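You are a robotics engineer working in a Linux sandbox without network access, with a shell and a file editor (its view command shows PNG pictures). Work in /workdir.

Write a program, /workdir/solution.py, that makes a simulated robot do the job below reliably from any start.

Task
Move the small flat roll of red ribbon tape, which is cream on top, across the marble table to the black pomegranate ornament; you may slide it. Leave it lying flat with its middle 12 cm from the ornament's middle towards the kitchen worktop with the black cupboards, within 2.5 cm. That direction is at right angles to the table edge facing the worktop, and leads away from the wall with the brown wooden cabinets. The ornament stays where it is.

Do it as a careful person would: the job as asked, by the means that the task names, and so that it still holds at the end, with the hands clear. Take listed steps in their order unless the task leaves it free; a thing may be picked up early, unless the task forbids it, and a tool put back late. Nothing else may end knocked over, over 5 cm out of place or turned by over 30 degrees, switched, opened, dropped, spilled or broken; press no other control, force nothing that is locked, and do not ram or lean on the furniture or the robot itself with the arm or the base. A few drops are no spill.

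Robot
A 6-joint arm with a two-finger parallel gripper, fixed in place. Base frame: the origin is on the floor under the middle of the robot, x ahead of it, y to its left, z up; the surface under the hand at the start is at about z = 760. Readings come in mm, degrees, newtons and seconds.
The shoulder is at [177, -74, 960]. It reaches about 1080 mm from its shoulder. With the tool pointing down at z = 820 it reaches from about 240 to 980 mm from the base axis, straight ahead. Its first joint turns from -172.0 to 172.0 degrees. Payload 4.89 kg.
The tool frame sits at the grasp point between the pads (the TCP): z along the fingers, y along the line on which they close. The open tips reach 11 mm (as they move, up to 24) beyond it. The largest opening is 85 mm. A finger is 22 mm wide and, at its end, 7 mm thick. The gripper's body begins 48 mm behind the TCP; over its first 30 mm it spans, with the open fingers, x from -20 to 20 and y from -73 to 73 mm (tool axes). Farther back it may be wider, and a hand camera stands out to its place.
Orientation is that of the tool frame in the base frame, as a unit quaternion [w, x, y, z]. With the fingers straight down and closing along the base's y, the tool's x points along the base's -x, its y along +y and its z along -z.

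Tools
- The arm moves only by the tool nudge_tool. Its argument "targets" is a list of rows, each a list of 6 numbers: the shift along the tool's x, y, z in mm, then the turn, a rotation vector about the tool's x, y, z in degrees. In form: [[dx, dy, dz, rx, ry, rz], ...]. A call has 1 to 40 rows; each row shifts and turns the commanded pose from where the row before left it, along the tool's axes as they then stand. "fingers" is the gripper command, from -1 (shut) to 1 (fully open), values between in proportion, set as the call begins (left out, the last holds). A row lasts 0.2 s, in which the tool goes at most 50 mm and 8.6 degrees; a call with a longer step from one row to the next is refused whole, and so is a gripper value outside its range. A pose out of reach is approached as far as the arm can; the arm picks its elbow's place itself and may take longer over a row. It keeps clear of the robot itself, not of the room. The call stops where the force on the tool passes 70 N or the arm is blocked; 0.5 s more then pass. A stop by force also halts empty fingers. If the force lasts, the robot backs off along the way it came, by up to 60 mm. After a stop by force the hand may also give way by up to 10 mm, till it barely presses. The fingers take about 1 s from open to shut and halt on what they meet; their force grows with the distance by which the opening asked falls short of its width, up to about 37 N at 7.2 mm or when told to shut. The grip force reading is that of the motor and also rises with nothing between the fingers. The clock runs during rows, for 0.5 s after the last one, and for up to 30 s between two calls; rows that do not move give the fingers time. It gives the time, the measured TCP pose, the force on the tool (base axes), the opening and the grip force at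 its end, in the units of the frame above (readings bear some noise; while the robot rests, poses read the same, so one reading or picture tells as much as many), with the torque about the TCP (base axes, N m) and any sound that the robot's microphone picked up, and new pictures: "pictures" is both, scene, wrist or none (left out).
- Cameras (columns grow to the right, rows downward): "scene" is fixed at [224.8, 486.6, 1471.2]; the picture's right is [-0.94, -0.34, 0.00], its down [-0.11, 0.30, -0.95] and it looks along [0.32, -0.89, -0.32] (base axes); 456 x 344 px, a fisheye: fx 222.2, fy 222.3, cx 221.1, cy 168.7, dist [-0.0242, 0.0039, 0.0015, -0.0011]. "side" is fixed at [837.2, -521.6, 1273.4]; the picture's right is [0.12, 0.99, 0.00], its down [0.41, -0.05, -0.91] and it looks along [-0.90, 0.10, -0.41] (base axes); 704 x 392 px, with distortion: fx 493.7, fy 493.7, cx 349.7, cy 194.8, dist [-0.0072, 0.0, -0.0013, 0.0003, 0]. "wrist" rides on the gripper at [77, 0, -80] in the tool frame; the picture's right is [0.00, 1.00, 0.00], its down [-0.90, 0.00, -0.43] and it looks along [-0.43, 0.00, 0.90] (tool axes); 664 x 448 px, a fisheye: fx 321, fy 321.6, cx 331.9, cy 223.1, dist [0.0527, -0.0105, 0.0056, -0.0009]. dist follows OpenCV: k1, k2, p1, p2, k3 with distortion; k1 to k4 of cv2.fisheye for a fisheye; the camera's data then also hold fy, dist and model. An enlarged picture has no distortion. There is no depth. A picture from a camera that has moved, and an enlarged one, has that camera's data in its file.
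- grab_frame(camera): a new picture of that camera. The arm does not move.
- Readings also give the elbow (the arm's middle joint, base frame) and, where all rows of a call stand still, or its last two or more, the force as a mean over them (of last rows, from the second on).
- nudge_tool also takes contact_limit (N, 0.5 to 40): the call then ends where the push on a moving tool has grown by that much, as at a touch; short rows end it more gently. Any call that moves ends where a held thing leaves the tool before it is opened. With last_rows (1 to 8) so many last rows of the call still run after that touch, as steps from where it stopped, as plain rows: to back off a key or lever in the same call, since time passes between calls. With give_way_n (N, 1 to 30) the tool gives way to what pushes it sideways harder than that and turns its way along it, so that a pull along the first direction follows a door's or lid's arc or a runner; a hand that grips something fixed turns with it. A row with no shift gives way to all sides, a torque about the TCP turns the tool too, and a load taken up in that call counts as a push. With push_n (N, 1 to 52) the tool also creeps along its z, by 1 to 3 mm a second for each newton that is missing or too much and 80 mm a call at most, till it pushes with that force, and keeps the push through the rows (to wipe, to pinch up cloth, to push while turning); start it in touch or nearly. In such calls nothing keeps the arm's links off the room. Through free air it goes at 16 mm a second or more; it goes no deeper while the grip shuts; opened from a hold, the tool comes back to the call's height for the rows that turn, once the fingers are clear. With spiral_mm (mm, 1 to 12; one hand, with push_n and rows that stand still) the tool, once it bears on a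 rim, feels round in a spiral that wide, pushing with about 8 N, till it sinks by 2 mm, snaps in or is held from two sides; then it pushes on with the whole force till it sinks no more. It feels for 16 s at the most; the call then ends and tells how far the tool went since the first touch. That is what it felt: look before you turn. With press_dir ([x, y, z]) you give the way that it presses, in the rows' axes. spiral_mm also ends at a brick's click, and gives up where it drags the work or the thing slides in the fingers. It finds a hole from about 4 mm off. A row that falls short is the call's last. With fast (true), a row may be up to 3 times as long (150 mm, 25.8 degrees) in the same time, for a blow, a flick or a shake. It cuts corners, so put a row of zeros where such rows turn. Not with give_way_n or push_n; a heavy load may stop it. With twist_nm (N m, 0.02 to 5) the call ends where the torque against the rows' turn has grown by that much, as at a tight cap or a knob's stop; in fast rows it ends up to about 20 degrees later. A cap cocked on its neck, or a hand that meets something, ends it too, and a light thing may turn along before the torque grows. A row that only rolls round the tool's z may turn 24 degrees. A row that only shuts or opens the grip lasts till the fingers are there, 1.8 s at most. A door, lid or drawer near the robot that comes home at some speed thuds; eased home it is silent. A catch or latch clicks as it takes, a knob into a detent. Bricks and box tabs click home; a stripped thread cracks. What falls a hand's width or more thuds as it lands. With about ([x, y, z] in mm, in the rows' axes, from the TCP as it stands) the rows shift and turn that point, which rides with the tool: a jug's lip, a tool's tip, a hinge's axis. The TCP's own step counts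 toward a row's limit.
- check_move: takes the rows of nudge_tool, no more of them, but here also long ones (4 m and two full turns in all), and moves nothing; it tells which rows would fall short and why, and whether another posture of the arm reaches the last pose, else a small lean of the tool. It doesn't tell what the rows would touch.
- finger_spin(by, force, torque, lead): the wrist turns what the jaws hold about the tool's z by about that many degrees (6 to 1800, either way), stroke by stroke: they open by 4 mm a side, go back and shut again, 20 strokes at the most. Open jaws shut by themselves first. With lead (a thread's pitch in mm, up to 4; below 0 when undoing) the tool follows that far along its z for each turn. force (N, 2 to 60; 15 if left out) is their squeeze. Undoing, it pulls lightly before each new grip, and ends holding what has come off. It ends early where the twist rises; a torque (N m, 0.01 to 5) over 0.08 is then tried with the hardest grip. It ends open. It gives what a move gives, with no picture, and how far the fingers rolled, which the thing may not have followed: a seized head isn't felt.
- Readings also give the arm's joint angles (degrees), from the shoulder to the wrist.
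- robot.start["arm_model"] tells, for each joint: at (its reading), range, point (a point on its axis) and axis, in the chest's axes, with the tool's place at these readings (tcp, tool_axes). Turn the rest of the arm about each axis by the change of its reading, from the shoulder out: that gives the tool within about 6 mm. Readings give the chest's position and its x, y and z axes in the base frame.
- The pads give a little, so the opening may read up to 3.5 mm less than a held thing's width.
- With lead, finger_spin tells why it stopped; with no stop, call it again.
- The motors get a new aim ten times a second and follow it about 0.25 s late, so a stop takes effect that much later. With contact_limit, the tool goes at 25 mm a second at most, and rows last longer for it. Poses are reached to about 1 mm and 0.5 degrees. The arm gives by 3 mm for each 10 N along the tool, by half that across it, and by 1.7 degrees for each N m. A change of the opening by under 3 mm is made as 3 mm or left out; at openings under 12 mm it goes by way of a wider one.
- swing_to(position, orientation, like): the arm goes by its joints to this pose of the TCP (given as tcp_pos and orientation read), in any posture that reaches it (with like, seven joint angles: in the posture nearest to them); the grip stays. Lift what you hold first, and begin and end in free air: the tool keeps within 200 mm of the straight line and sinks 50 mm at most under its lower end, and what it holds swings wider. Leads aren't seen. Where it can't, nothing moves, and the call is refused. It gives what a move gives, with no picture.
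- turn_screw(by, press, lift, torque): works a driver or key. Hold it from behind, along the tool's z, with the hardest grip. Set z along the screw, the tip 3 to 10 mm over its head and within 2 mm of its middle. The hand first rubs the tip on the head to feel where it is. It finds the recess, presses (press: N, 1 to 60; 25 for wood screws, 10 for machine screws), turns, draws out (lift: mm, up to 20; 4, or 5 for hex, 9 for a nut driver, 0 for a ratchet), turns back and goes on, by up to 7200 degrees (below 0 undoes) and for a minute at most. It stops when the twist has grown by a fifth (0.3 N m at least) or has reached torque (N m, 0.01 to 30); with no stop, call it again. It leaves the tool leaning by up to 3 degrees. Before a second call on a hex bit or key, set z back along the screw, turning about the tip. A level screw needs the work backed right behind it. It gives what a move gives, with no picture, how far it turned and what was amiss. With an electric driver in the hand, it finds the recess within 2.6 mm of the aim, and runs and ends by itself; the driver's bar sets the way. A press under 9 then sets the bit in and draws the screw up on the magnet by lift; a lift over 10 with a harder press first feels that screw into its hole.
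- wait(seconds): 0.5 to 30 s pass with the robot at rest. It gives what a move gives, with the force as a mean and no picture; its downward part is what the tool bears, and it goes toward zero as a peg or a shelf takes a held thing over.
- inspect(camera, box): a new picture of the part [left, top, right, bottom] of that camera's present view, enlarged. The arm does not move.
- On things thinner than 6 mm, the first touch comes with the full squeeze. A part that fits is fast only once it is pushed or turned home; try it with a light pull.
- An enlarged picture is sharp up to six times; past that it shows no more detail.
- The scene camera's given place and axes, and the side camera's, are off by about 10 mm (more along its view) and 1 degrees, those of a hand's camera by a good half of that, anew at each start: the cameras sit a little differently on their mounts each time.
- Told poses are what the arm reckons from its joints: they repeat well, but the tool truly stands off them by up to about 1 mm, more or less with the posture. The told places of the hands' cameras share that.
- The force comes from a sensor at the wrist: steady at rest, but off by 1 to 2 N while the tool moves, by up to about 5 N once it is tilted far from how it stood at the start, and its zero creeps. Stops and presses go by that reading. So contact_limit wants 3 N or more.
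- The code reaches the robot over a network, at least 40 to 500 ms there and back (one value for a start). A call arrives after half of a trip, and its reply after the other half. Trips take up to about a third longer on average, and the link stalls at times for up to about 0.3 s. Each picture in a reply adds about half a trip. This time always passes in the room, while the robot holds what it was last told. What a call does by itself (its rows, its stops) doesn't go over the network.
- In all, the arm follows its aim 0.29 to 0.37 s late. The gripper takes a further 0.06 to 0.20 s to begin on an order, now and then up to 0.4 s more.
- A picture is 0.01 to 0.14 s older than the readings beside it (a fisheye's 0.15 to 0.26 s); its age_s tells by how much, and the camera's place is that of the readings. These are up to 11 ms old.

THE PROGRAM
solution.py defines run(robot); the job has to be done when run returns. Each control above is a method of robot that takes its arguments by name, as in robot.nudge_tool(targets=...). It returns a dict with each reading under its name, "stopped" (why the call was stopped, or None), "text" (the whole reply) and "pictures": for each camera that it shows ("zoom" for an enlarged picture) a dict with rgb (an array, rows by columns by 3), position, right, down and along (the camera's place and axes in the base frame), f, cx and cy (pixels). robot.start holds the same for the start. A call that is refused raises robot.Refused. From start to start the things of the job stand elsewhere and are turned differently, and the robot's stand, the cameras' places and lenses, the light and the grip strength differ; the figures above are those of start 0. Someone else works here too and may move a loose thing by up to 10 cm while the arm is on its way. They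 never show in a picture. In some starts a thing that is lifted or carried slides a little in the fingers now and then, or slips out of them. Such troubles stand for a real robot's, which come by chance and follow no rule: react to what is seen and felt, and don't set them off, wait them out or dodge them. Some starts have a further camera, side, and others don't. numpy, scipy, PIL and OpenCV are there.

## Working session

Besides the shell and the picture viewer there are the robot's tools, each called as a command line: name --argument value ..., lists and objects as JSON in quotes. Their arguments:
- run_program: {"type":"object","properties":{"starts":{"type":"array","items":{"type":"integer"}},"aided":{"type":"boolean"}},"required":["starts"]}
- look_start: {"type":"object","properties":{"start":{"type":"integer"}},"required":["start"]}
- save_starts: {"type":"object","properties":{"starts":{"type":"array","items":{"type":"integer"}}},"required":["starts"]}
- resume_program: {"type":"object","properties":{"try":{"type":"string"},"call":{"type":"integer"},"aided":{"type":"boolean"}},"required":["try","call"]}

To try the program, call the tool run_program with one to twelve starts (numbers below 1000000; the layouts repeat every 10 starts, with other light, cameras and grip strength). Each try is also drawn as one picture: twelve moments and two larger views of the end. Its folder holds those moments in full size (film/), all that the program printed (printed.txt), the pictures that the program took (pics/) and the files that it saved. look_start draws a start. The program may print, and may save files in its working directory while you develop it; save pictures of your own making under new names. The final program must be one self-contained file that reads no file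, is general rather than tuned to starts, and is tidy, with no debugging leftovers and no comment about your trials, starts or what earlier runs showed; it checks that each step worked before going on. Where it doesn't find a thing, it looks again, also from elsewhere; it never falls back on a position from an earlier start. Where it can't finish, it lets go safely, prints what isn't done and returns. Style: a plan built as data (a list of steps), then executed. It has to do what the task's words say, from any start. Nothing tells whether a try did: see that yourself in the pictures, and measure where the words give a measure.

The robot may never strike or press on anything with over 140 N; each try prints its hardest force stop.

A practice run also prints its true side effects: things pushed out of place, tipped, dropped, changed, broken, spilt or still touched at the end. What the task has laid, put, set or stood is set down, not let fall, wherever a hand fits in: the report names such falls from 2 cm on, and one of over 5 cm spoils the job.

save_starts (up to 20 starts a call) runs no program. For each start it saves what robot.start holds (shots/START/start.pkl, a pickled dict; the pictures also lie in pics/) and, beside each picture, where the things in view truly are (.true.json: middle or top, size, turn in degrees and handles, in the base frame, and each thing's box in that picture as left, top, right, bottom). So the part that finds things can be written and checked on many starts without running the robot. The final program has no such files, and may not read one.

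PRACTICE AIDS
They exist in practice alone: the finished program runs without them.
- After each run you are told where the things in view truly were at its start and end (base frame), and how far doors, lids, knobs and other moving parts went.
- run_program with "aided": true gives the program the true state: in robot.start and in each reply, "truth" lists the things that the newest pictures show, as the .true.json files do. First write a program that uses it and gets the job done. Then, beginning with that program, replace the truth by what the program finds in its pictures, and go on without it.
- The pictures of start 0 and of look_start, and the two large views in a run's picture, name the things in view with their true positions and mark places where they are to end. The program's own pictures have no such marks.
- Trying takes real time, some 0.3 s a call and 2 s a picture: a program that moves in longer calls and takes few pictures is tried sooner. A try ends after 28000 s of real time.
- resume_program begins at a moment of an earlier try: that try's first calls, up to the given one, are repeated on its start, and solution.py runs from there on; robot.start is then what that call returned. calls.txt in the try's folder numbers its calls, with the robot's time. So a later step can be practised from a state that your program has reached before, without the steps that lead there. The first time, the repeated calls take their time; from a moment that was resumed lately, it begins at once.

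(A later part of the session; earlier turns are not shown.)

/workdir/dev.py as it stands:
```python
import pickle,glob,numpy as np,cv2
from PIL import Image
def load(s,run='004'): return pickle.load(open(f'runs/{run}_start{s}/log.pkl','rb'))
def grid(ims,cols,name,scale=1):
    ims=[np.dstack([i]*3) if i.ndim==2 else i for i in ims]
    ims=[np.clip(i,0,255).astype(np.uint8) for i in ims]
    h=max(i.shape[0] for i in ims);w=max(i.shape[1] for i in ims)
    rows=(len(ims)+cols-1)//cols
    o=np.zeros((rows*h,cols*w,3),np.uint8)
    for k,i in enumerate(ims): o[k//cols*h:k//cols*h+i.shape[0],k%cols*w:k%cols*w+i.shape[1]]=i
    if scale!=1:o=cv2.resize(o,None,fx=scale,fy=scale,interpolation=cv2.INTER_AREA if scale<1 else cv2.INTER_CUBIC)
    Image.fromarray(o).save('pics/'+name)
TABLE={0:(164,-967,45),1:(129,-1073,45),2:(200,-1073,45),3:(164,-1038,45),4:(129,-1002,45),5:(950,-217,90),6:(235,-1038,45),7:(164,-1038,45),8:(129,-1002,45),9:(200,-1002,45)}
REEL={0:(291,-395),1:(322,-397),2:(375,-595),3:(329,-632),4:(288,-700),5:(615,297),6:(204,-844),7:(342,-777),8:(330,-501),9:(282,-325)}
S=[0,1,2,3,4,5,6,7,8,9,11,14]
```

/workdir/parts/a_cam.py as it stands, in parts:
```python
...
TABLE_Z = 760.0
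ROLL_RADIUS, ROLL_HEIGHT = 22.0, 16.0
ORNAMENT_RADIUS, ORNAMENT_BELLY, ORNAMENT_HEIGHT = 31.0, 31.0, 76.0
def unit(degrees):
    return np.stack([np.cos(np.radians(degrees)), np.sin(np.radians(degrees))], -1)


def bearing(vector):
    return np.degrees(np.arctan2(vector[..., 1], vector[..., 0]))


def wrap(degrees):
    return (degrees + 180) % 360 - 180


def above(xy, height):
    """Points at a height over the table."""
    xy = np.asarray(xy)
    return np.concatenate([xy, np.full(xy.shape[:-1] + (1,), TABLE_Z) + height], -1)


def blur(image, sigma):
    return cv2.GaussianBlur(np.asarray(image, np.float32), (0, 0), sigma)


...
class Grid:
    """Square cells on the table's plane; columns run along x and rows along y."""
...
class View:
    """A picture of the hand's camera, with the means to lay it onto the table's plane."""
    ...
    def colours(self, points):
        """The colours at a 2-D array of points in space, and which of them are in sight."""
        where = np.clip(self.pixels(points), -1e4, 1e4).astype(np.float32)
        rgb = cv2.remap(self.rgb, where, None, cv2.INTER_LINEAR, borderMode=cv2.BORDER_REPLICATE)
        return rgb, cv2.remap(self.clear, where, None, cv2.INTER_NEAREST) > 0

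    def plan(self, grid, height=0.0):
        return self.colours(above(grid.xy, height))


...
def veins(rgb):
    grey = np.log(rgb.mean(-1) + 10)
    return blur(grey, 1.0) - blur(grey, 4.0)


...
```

View /workdir/pics/a.png

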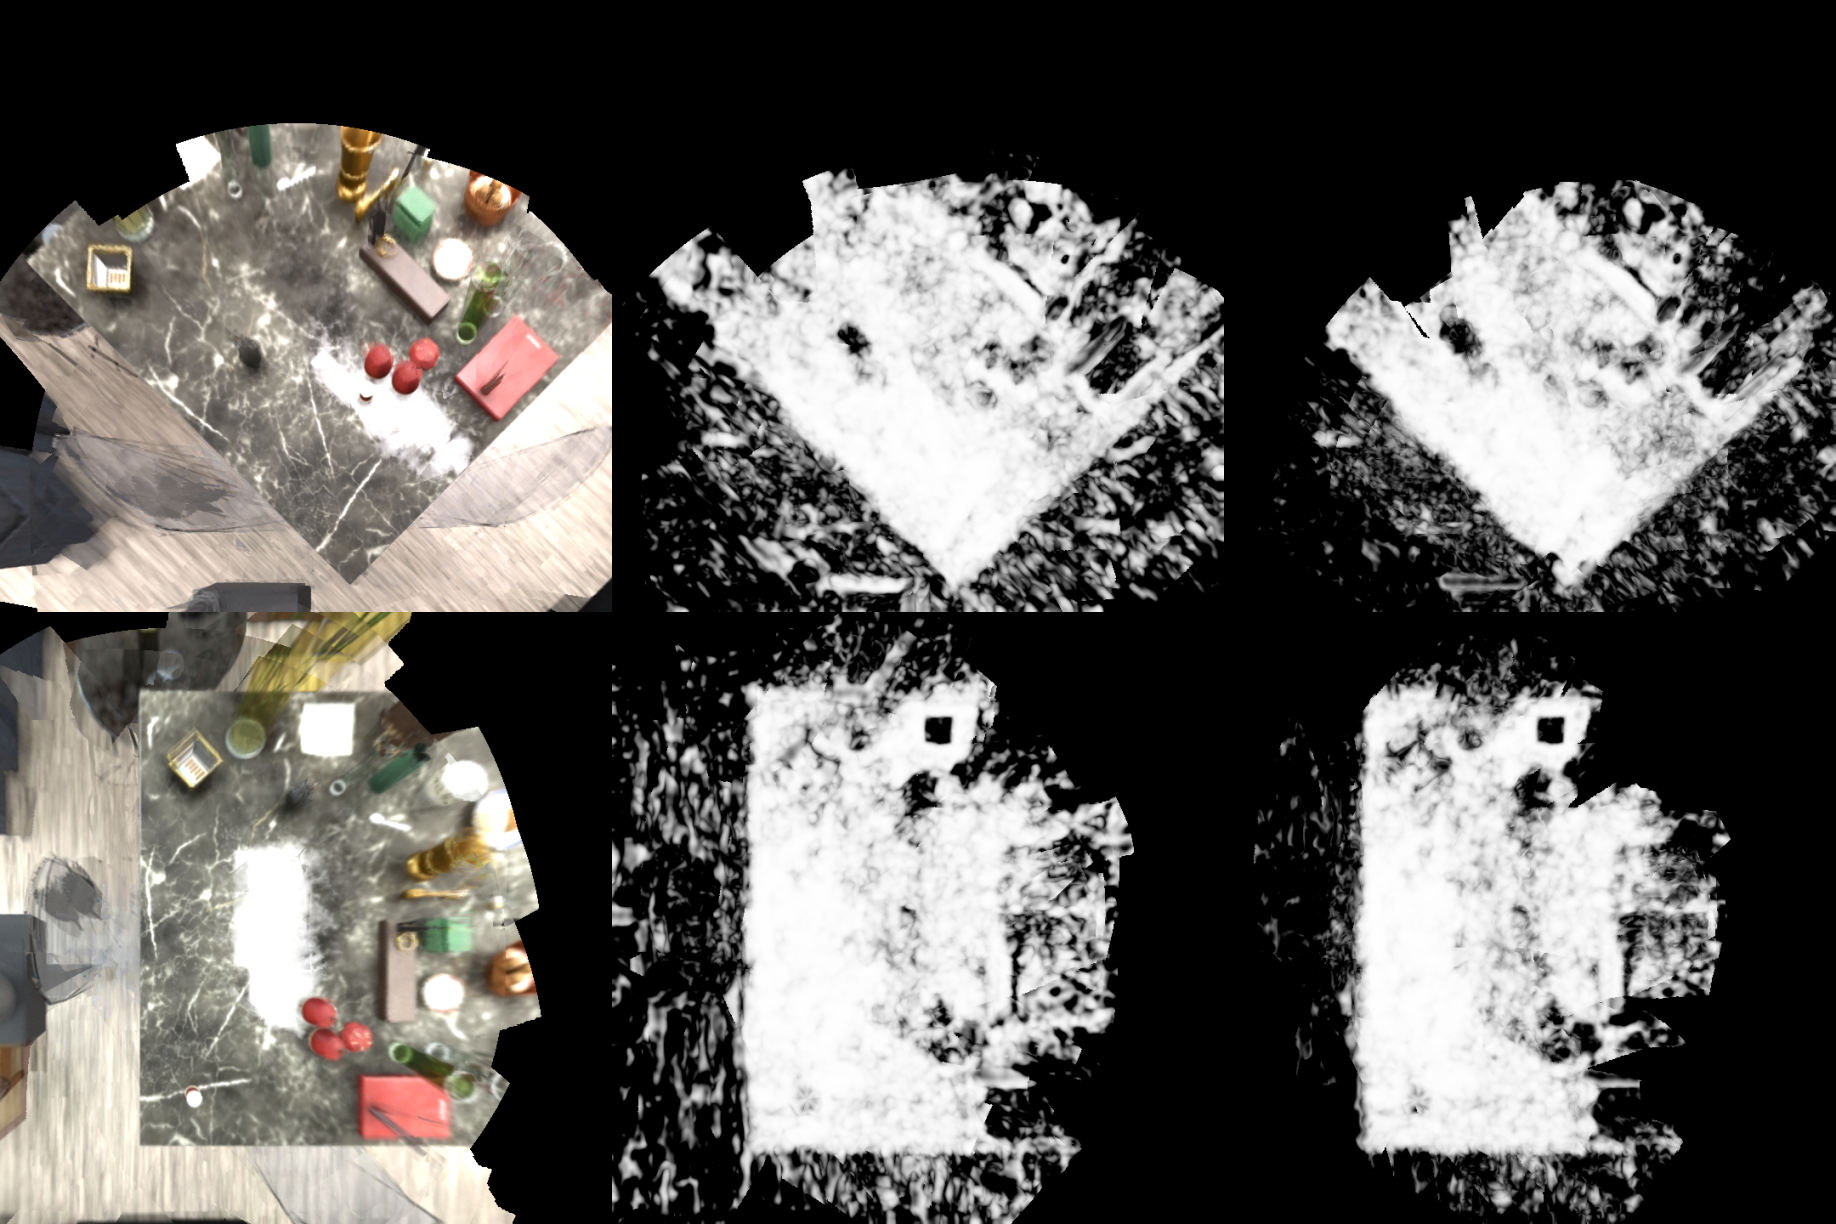

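```bash
cd /workdir; cat > t2.py <<'E'
from dev import *
exec(open('parts/a_cam.py').read())
M=pickle.load(open('mounts.pkl','rb'))
ims=[]
ORN={0:(98,-776),1:(52,-850),5:(900,-547),6:(83,-861),8:(82,-750),9:(210,-960)}
for s in (7,3,14,9):
    L=load(s)
    V=[View(r['pictures']['wrist'],r,M[s]) for k,r in L][:11]
    c=np.array(REEL[s%10]); g=Grid(c-56,c+56,0.8)
    for v in V:
        rgb,seen=v.plan(g,16); ims.append(rgb*seen[...,None])
for s in (0,5,9,11):
    L=load(s)
    V=[View(r['pictures']['wrist'],r,M[s]) for k,r in L][:11]
    for v in V:
        c=above(np.array(ORN[s%10],float),31); d=c-v.eye; d/=np.linalg.norm(d); r=np.cross(d,[0,0,1]); r/=np.linalg.norm(r); dn=np.cross(d,r)
        a=np.arange(-70,70,1.0); pts=c+a[None,:,None]*r+a[:,None,None]*dn
        rgb,seen=v.colours(pts); ims.append(rgb*seen[...,None]*1.5)
grid(ims,11,'a.png')
E
python t2.py
```

```text
(no output)
```

View /workdir/pics/a.png

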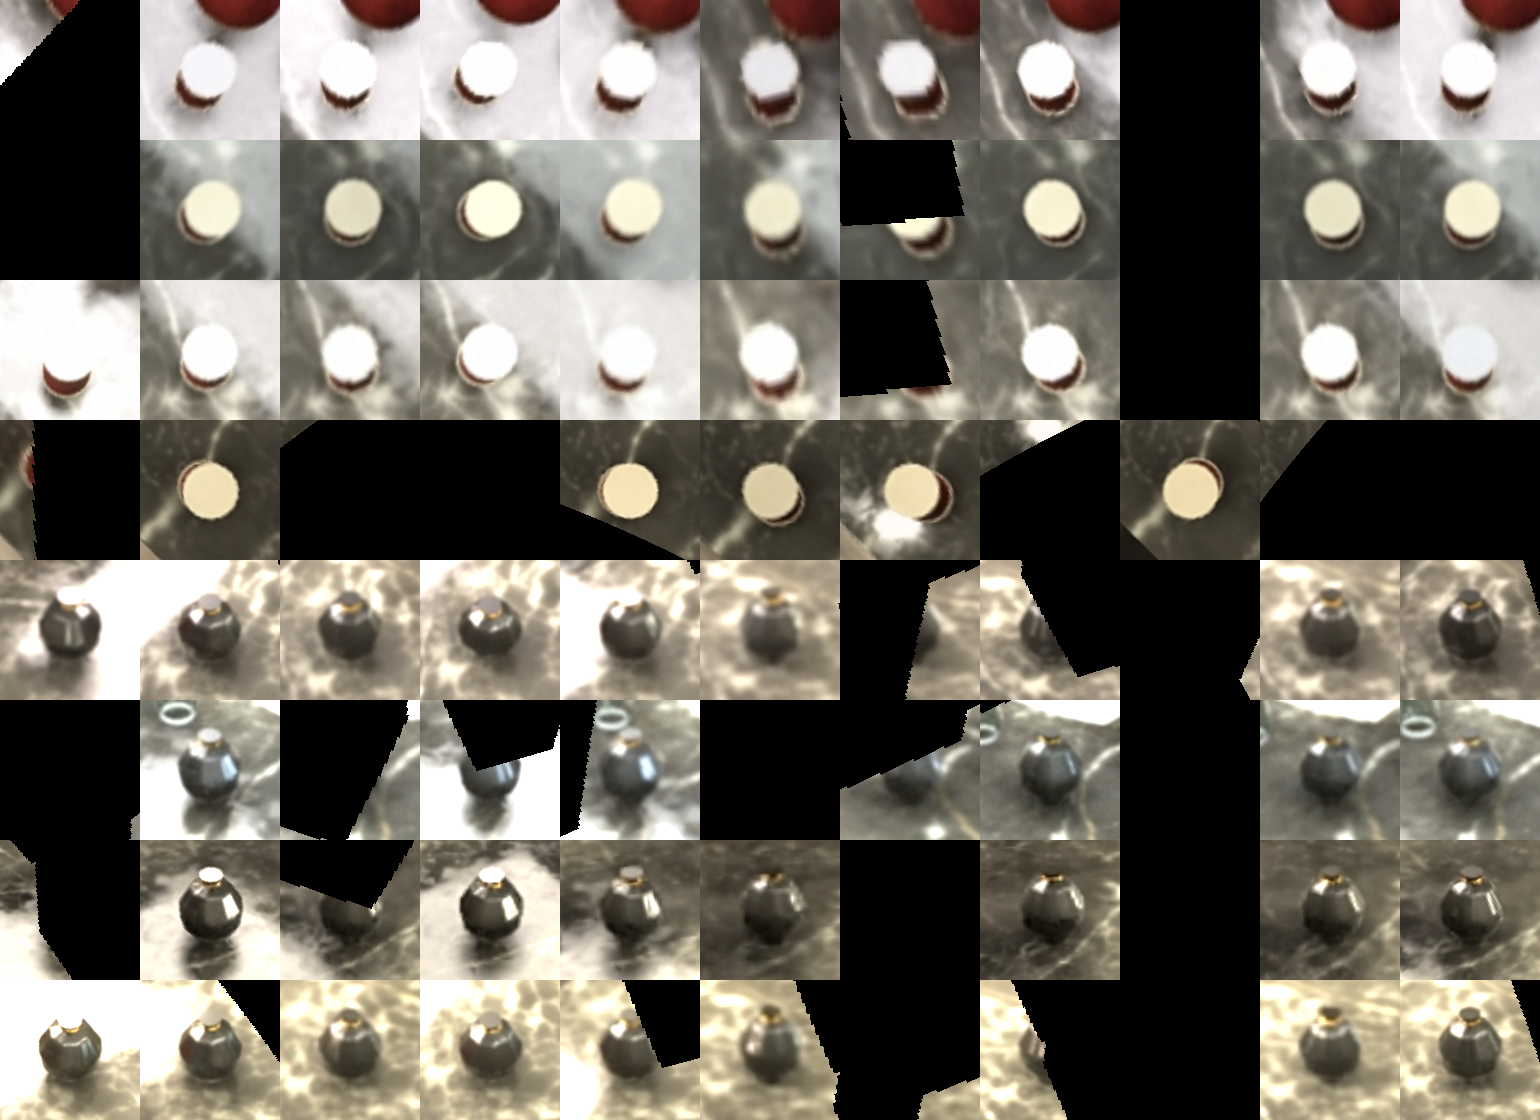

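```bash
cd /workdir; cat > parts/b_see.py <<'E'


def map_table(views, grid):
    """Where the marble's veins agree between the views, and the colours there without glare."""
    plans = []
    for view in views:
        rgb, seen = view.plan(grid)
        slant = ((grid.xy - view.eye[:2]) / (view.eye[2] - TABLE_Z)).astype(np.float32)
        pattern = veins(rgb)
        plans.append((rgb, seen & (np.linalg.norm(slant, axis=-1) < 2.4), slant, pattern, blur(pattern ** 2, 3)))
    best = np.zeros((len(views),) + grid.shape, np.float32)
    for i, j in itertools.combinations(range(len(views)), 2):
        (_, seen_a, slant_a, a, power_a), (_, seen_b, slant_b, b, power_b) = plans[i], plans[j]
        usable = seen_a & seen_b & (np.linalg.norm(slant_a - slant_b, axis=-1) > 0.25)
        best[[i, j]] = np.maximum(best[[i, j]], usable * blur(a * b, 3) / np.sqrt(power_a * power_b + 1e-10))
    agreement = np.sort(best, 0)[-3]
    rgb, seen = np.array([plan[0] for plan in plans]), np.array([plan[1] for plan in plans])
    by_brightness = np.argsort(np.where(seen, rgb.sum(-1), np.inf), 0)
    dim_view = np.take_along_axis(by_brightness, seen.sum(0, keepdims=True) // 4, 0)
    return agreement, np.take_along_axis(rgb, dim_view[..., None], 0)[0], seen.sum(0) >= 3


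def table_top(agreement, grid):
    """The cells of the table's top, also those under the things on it."""
    labels, count = ndimage.label(ndimage.binary_opening(blur(agreement, 12 / grid.step) > 0.72, iterations=8))
    top = np.zeros(grid.shape, np.uint8)
    if count:
        largest = labels == np.argmax(np.bincount(labels.ravel())[1:]) + 1
        cv2.fillConvexPoly(top, cv2.convexHull(cv2.findNonZero(largest.astype(np.uint8))), 1)
    return top > 0


def edge_angle(colours, seen, top, grid):
    """The bearing (modulo 90 degrees) of the table's edges, and the length of edge that bears it out."""
    grey = blur(np.log(colours.mean(-1) + 10), 1.2)
    slope = np.stack(np.gradient(grey)[::-1], -1)
    rim = ndimage.binary_dilation(top, iterations=12) & ~ndimage.binary_erosion(top, iterations=12)
    edges = cv2.Canny(*[(slope[..., k] * 1000).astype(np.int16) for k in (0, 1)], 30, 60, L2gradient=True) > 0
    edges &= rim & seen
    points, normals = grid.xy[edges], bearing(slope[edges])

    def support(angle):
        length = 0.0
        for outward in angle + np.arange(0, 360, 90):
            offsets = np.sort(points[np.abs(wrap(normals - outward)) < 20] @ unit(outward))
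            cells = np.searchsorted(offsets, offsets + 1.5 * grid.step) - np.arange(len(offsets))
            length += cells.max(initial=0) * grid.step / np.abs(unit(outward)).max()
        return length

    length, angle = max((support(angle), angle) for angle in np.arange(0, 90, 0.25))
    return angle, length


def furniture(view, heading, marble):
    """The shares of black and of brown at the height of floor cupboards, looking along a heading."""
    turn, dip = np.meshgrid(np.linspace(-15, 15, 40), np.linspace(12, 30, 40))
    rays = np.concatenate([unit(heading + turn), -np.tan(np.radians(dip))[..., None]], -1)
    rgb, seen = view.colours(view.eye + 1000 * rays)
    if seen.mean() < 0.3:
        return 0.0, 0.0
    rgb = blur(rgb, 1.0)[seen] * marble.mean() / marble
    light = rgb.mean(-1) / np.percentile(view.rgb.mean(-1)[view.clear > 0], 85)
    warm = np.log((rgb[:, 0] + 10) / (rgb[:, 2] + 10)) > 0.15
    return np.mean((light < 0.25) & ~warm), np.mean((light < 0.55) & warm)


def probe(view, xy, model):
    """Log colours at a model's points (towards the camera, sideways, up), for a thing at each of xy."""
    towards = view.eye[:2] - xy
    towards /= np.linalg.norm(towards, axis=-1, keepdims=True) + 1e-9
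    sideways = towards[:, ::-1] * [-1, 1]
    flat = xy[:, None] + model[..., :1] * towards[:, None] + model[..., 1:2] * sideways[:, None]
    rgb, seen = view.colours(above(flat, model[..., 2:]))
    return np.where(seen.all(1)[:, None, None], np.log(rgb + 12), np.nan)


def ring(radius, height, angles):
    return np.c_[radius * unit(np.array(angles, float)), np.full(len(angles), height)]


def roll_score(view, xy):
    """How well a plain light disc over a red side fits at each of xy: (shape, colour), each up to 1."""
    around, front = np.arange(0, 360, 22.5), [-45, -22, 0, 22, 45]
    inside = probe(view, xy, np.r_[ring(ROLL_RADIUS - 3, ROLL_HEIGHT, around), ring(8, ROLL_HEIGHT, [0, 120, 240])])
    outside = probe(view, xy, ring(ROLL_RADIUS + 3, ROLL_HEIGHT, around))
    side = probe(view, xy, ring(ROLL_RADIUS - 0.5, ROLL_HEIGHT / 2, front))
    before = probe(view, xy, ring(ROLL_RADIUS + 7, 0, front))
    top = inside[..., 1]
    step = np.tanh((top[:, :len(around)] - outside[..., 1]) / 0.35).mean(1)
    shape = step - 2 * top.std(1)

    def red(log):
        return log[..., 0] - log[..., 1]

    surround = np.maximum(np.median(red(before), 1), red(inside).mean(1))
    return np.stack([shape, np.tanh((red(side) - surround[:, None]) / 0.3).mean(1)])


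def ornament_score(view, xy):
    """How well a dark ball with a gold collar fits at each of xy: (shape, colour), each up to 1."""
    rise = np.arctan2(view.eye[2] - TABLE_Z - ORNAMENT_BELLY, np.linalg.norm(view.eye[:2] - xy, axis=-1))[:, None]
    up, across = unit(np.linspace(50, 310, 14)).T
    outline = np.stack(np.broadcast_arrays(-np.sin(rise) * up, across, np.cos(rise) * up), -1)
    inside = probe(view, xy, outline * (ORNAMENT_RADIUS - 5) + [0, 0, ORNAMENT_BELLY])
    outside = probe(view, xy, outline * (ORNAMENT_RADIUS + 4) + [0, 0, ORNAMENT_BELLY])
    collar = probe(view, xy, ring(COLLAR_RADIUS, COLLAR_HEIGHT, [-60, -30, 0, 30, 60]))
    near = probe(view, xy, np.r_[ring(23, 53, [-70, -35, 0, 35, 70]), ring(3, ORNAMENT_HEIGHT, [180])])
    tint = np.ptp(np.median(inside - outside, 1), axis=-1)
    shape = np.tanh((outside - inside).mean(-1) / 0.3).mean(1) - 2 * np.maximum(tint - 0.2, 0)

    def gold(log):
        return np.minimum(log[..., 0] - log[..., 2], 1.5 * (log[..., 1] - log[..., 2]))

    surround = np.sort(gold(near), 1)[:, -2:-1]
    return np.stack([shape, np.tanh((gold(collar) - surround) / 0.3).mean(1)])


def fit(score, views, xy):
    """A thing's score at each of xy, over those of the views that show the place."""
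    chunks = np.array_split(xy, len(xy) // 20000 + 1)
    cues = np.array([np.concatenate([score(view, chunk) for chunk in chunks], 1) for view in views])
    shown = np.isfinite(cues).all(1, keepdims=True)
    mean = np.where(shown, cues, 0).sum(0) / np.maximum(shown.sum(0), min(len(views), 3))
    return np.sqrt(np.maximum(mean, 0).prod(0))


def candidates(score, views, xy, count):
    """The best separate places for a thing among xy, refined to a millimetre, as (score, place)."""
    scores, found = fit(score, views, xy), []
    for _ in range(count):
        rough = xy[np.argmax(scores)]
        scores[np.linalg.norm(xy - rough, axis=1) < 35] = -1
        fine = Grid(rough - 6, rough + 6.5, 1.0).xy.reshape(-1, 2)
        fine_scores = fit(score, views, fine)
        weights = np.maximum(fine_scores - 0.9 * fine_scores.max(), 0) + 1e-9
        found.append((fine_scores.max(), np.average(fine, 0, weights)))
    return sorted(found, key=lambda item: -item[0])
E
sed -i 's/^ORNAMENT_RADIUS.*/&\nCOLLAR_RADIUS, COLLAR_HEIGHT = 10.5, 66.0/' parts/a_cam.py
cat > t3.py <<'E'
from dev import *
import time
exec(open('parts/a_cam.py').read()+open('parts/b_see.py').read())
M=pickle.load(open('mounts.pkl','rb'))
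ims=[]
for s in S:
    L=load(s); t=time.time()
    V=[View(r['pictures']['wrist'],r,M[s]) for k,r in L]
    c=np.array(TABLE[s%10][:2])*0.7
    g=Grid(c-850,c+850,2.5)
    ag,col,seen=map_table(V[:8],g); top=table_top(ag,g); ang,ln=edge_angle(col,seen,top,g)
    marble=np.median(col[top],0)
    fs=[]
    for v in V[8:]:
        h=bearing(-v.tool[:,0]); h=ang+90*round((h-ang)/90); fs.append((int(wrap(h-TABLE[s%10][2]+1)//90),np.round(furniture(v,h,marble),2).tolist()))
    t1=time.time()
    print(s,ang,round(ln),sorted(fs))
    xy=g.xy[::2,::2][top[::2,::2]]
    for sc in (roll_score,ornament_score):
        print('     ',[(round(float(a),2),p.round().astype(int).tolist()) for a,p in candidates(sc,V,xy,3)], REEL[s%10] if sc is roll_score else (round(t1-t,1),round(time.time()-t1,1)))
    im=col*1.4; im[~top]*=[.5,.5,1]; ims.append(im)
grid(ims,4,'a.png',0.6)
E
python t3.py
```

```text
0 45.0 1704 [(-2, [0.0, 0.36]), (-1, [0.0, 0.03]), (0, [0.99, 0.0]), (1, [0.03, 0.11])]
      [(0.54, [291, -395]), (0.36, [719, -656]), (0.31, [629, -747])] (291, -395)
      [(0.66, [97, -780]), (0.47, [643, -1124]), (0.45, [376, -1139])] (1.8, 5.2)
1 45.0 2500 [(-2, [0.0, 0.29]), (-1, [0.0, 0.02]), (0, [0.99, 0.0]), (1, [0.04, 0.16])]
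      [(0.61, [322, -398]), (0.4, [591, -854]), (0.4, [682, -762])] (322, -397)
      [(0.67, [48, -857]), (0.42, [606, -1226]), (0.41, [257, -1281])] (1.3, 4.8)
2 45.0 1460 [(-2, [0.01, 0.32]), (-1, [0.0, 0.06]), (0, [1.0, 0.0]), (1, [0.04, 0.15])]
      [(0.73, [376, -595]), (0.43, [662, -853]), (0.42, [755, -761])] (375, -595)
      [(0.64, [-21, -1067]), (0.41, [664, -991]), (0.38, [691, -1191])] (1.1, 4.4)
3 45.0 3079 [(-2, [0.01, 0.34]), (-1, [0.0, 0.04]), (0, [0.99, 0.0]), (1, [0.03, 0.13])]
      [(0.68, [331, -634]), (0.42, [631, -822]), (0.4, [723, -729])] (329, -632)
      [(0.75, [-34, -900]), (0.49, [658, -1175]), (0.44, [632, -961])] (1.2, 4.8)
4 45.0 2634 [(-2, [0.01, 0.31]), (-1, [0.0, 0.03]), (0, [0.98, 0.0]), (1, [0.03, 0.12])]
      [(0.66, [289, -699]), (0.38, [684, -691]), (0.36, [594, -781])] (288, -700)
      [(0.73, [-23, -992]), (0.49, [324, -1191]), (0.48, [611, -1157])] (1.2, 5.2)
5 0.5 1010 [(-2, [0.08, 0.52]), (-1, [0.0, 0.04]), (0, [0.79, 0.0]), (1, [0.01, 0.02])]
      [(0.81, [615, 297]), (0.25, [1184, 57]), (0.24, [1119, 371])] (615, 297)
      [(0.68, [1213, 167]), (0.6, [902, -550]), (0.51, [1287, -386])] (1.2, 6.0)
6 45.0 1432 [(-2, [0.02, 0.36]), (-1, [0.0, 0.05]), (0, [1.0, 0.0]), (1, [0.02, 0.11])]
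      [(0.76, [203, -845]), (0.41, [789, -726]), (0.39, [697, -818])] (204, -844)
      [(0.74, [80, -865]), (0.48, [465, -1242]), (0.43, [677, -1206])] (1.2, 5.0)
7 45.0 2372 [(-2, [0.0, 0.32]), (-1, [0.0, 0.04]), (0, [1.0, 0.0]), (1, [0.04, 0.16])]
      [(0.78, [340, -778]), (0.41, [716, -727]), (0.41, [625, -819])] (342, -777)
      [(0.74, [11, -871]), (0.41, [-315, -1090]), (0.4, [634, -945])] (1.9, 5.1)
8 45.0 2404 [(-2, [0.01, 0.35]), (-1, [0.0, 0.03]), (0, [1.0, 0.0]), (1, [0.04, 0.13])]
      [(0.73, [330, -500]), (0.36, [595, -780]), (0.34, [489, -976])] (330, -501)
      [(0.73, [80, -752]), (0.39, [336, -1178]), (0.33, [366, -1045])] (1.2, 4.1)
9 45.0 2846 [(-2, [0.03, 0.36]), (-1, [0.0, 0.04]), (0, [0.99, 0.0]), (1, [0.06, 0.1])]
      [(0.72, [282, -325]), (0.37, [753, -692]), (0.36, [661, -783])] (282, -325)
      [(0.57, [209, -965]), (0.44, [412, -1179]), (0.42, [694, -1151])] (1.9, 7.3)
11 45.0 2828 [(-2, [0.0, 0.3]), (-1, [0.0, 0.02]), (0, [1.0, 0.0]), (1, [0.03, 0.19])]
      [(0.57, [322, -398]), (0.42, [593, -852]), (0.4, [683, -761])] (322, -397)
      [(0.67, [50, -855]), (0.44, [340, -1246]), (0.4, [361, -1282])] (1.4, 5.1)
14 45.0 2344 [(-2, [0.0, 0.32]), (-1, [0.0, 0.02]), (0, [0.99, 0.0]), (1, [0.04, 0.12])]
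      [(0.71, [287, -698]), (0.4, [680, -690]), (0.35, [591, -780])] (288, -700)
      [(0.69, [-26, -990]), (0.47, [333, -1172]), (0.42, [604, -1153])] (1.4, 6.0)
```

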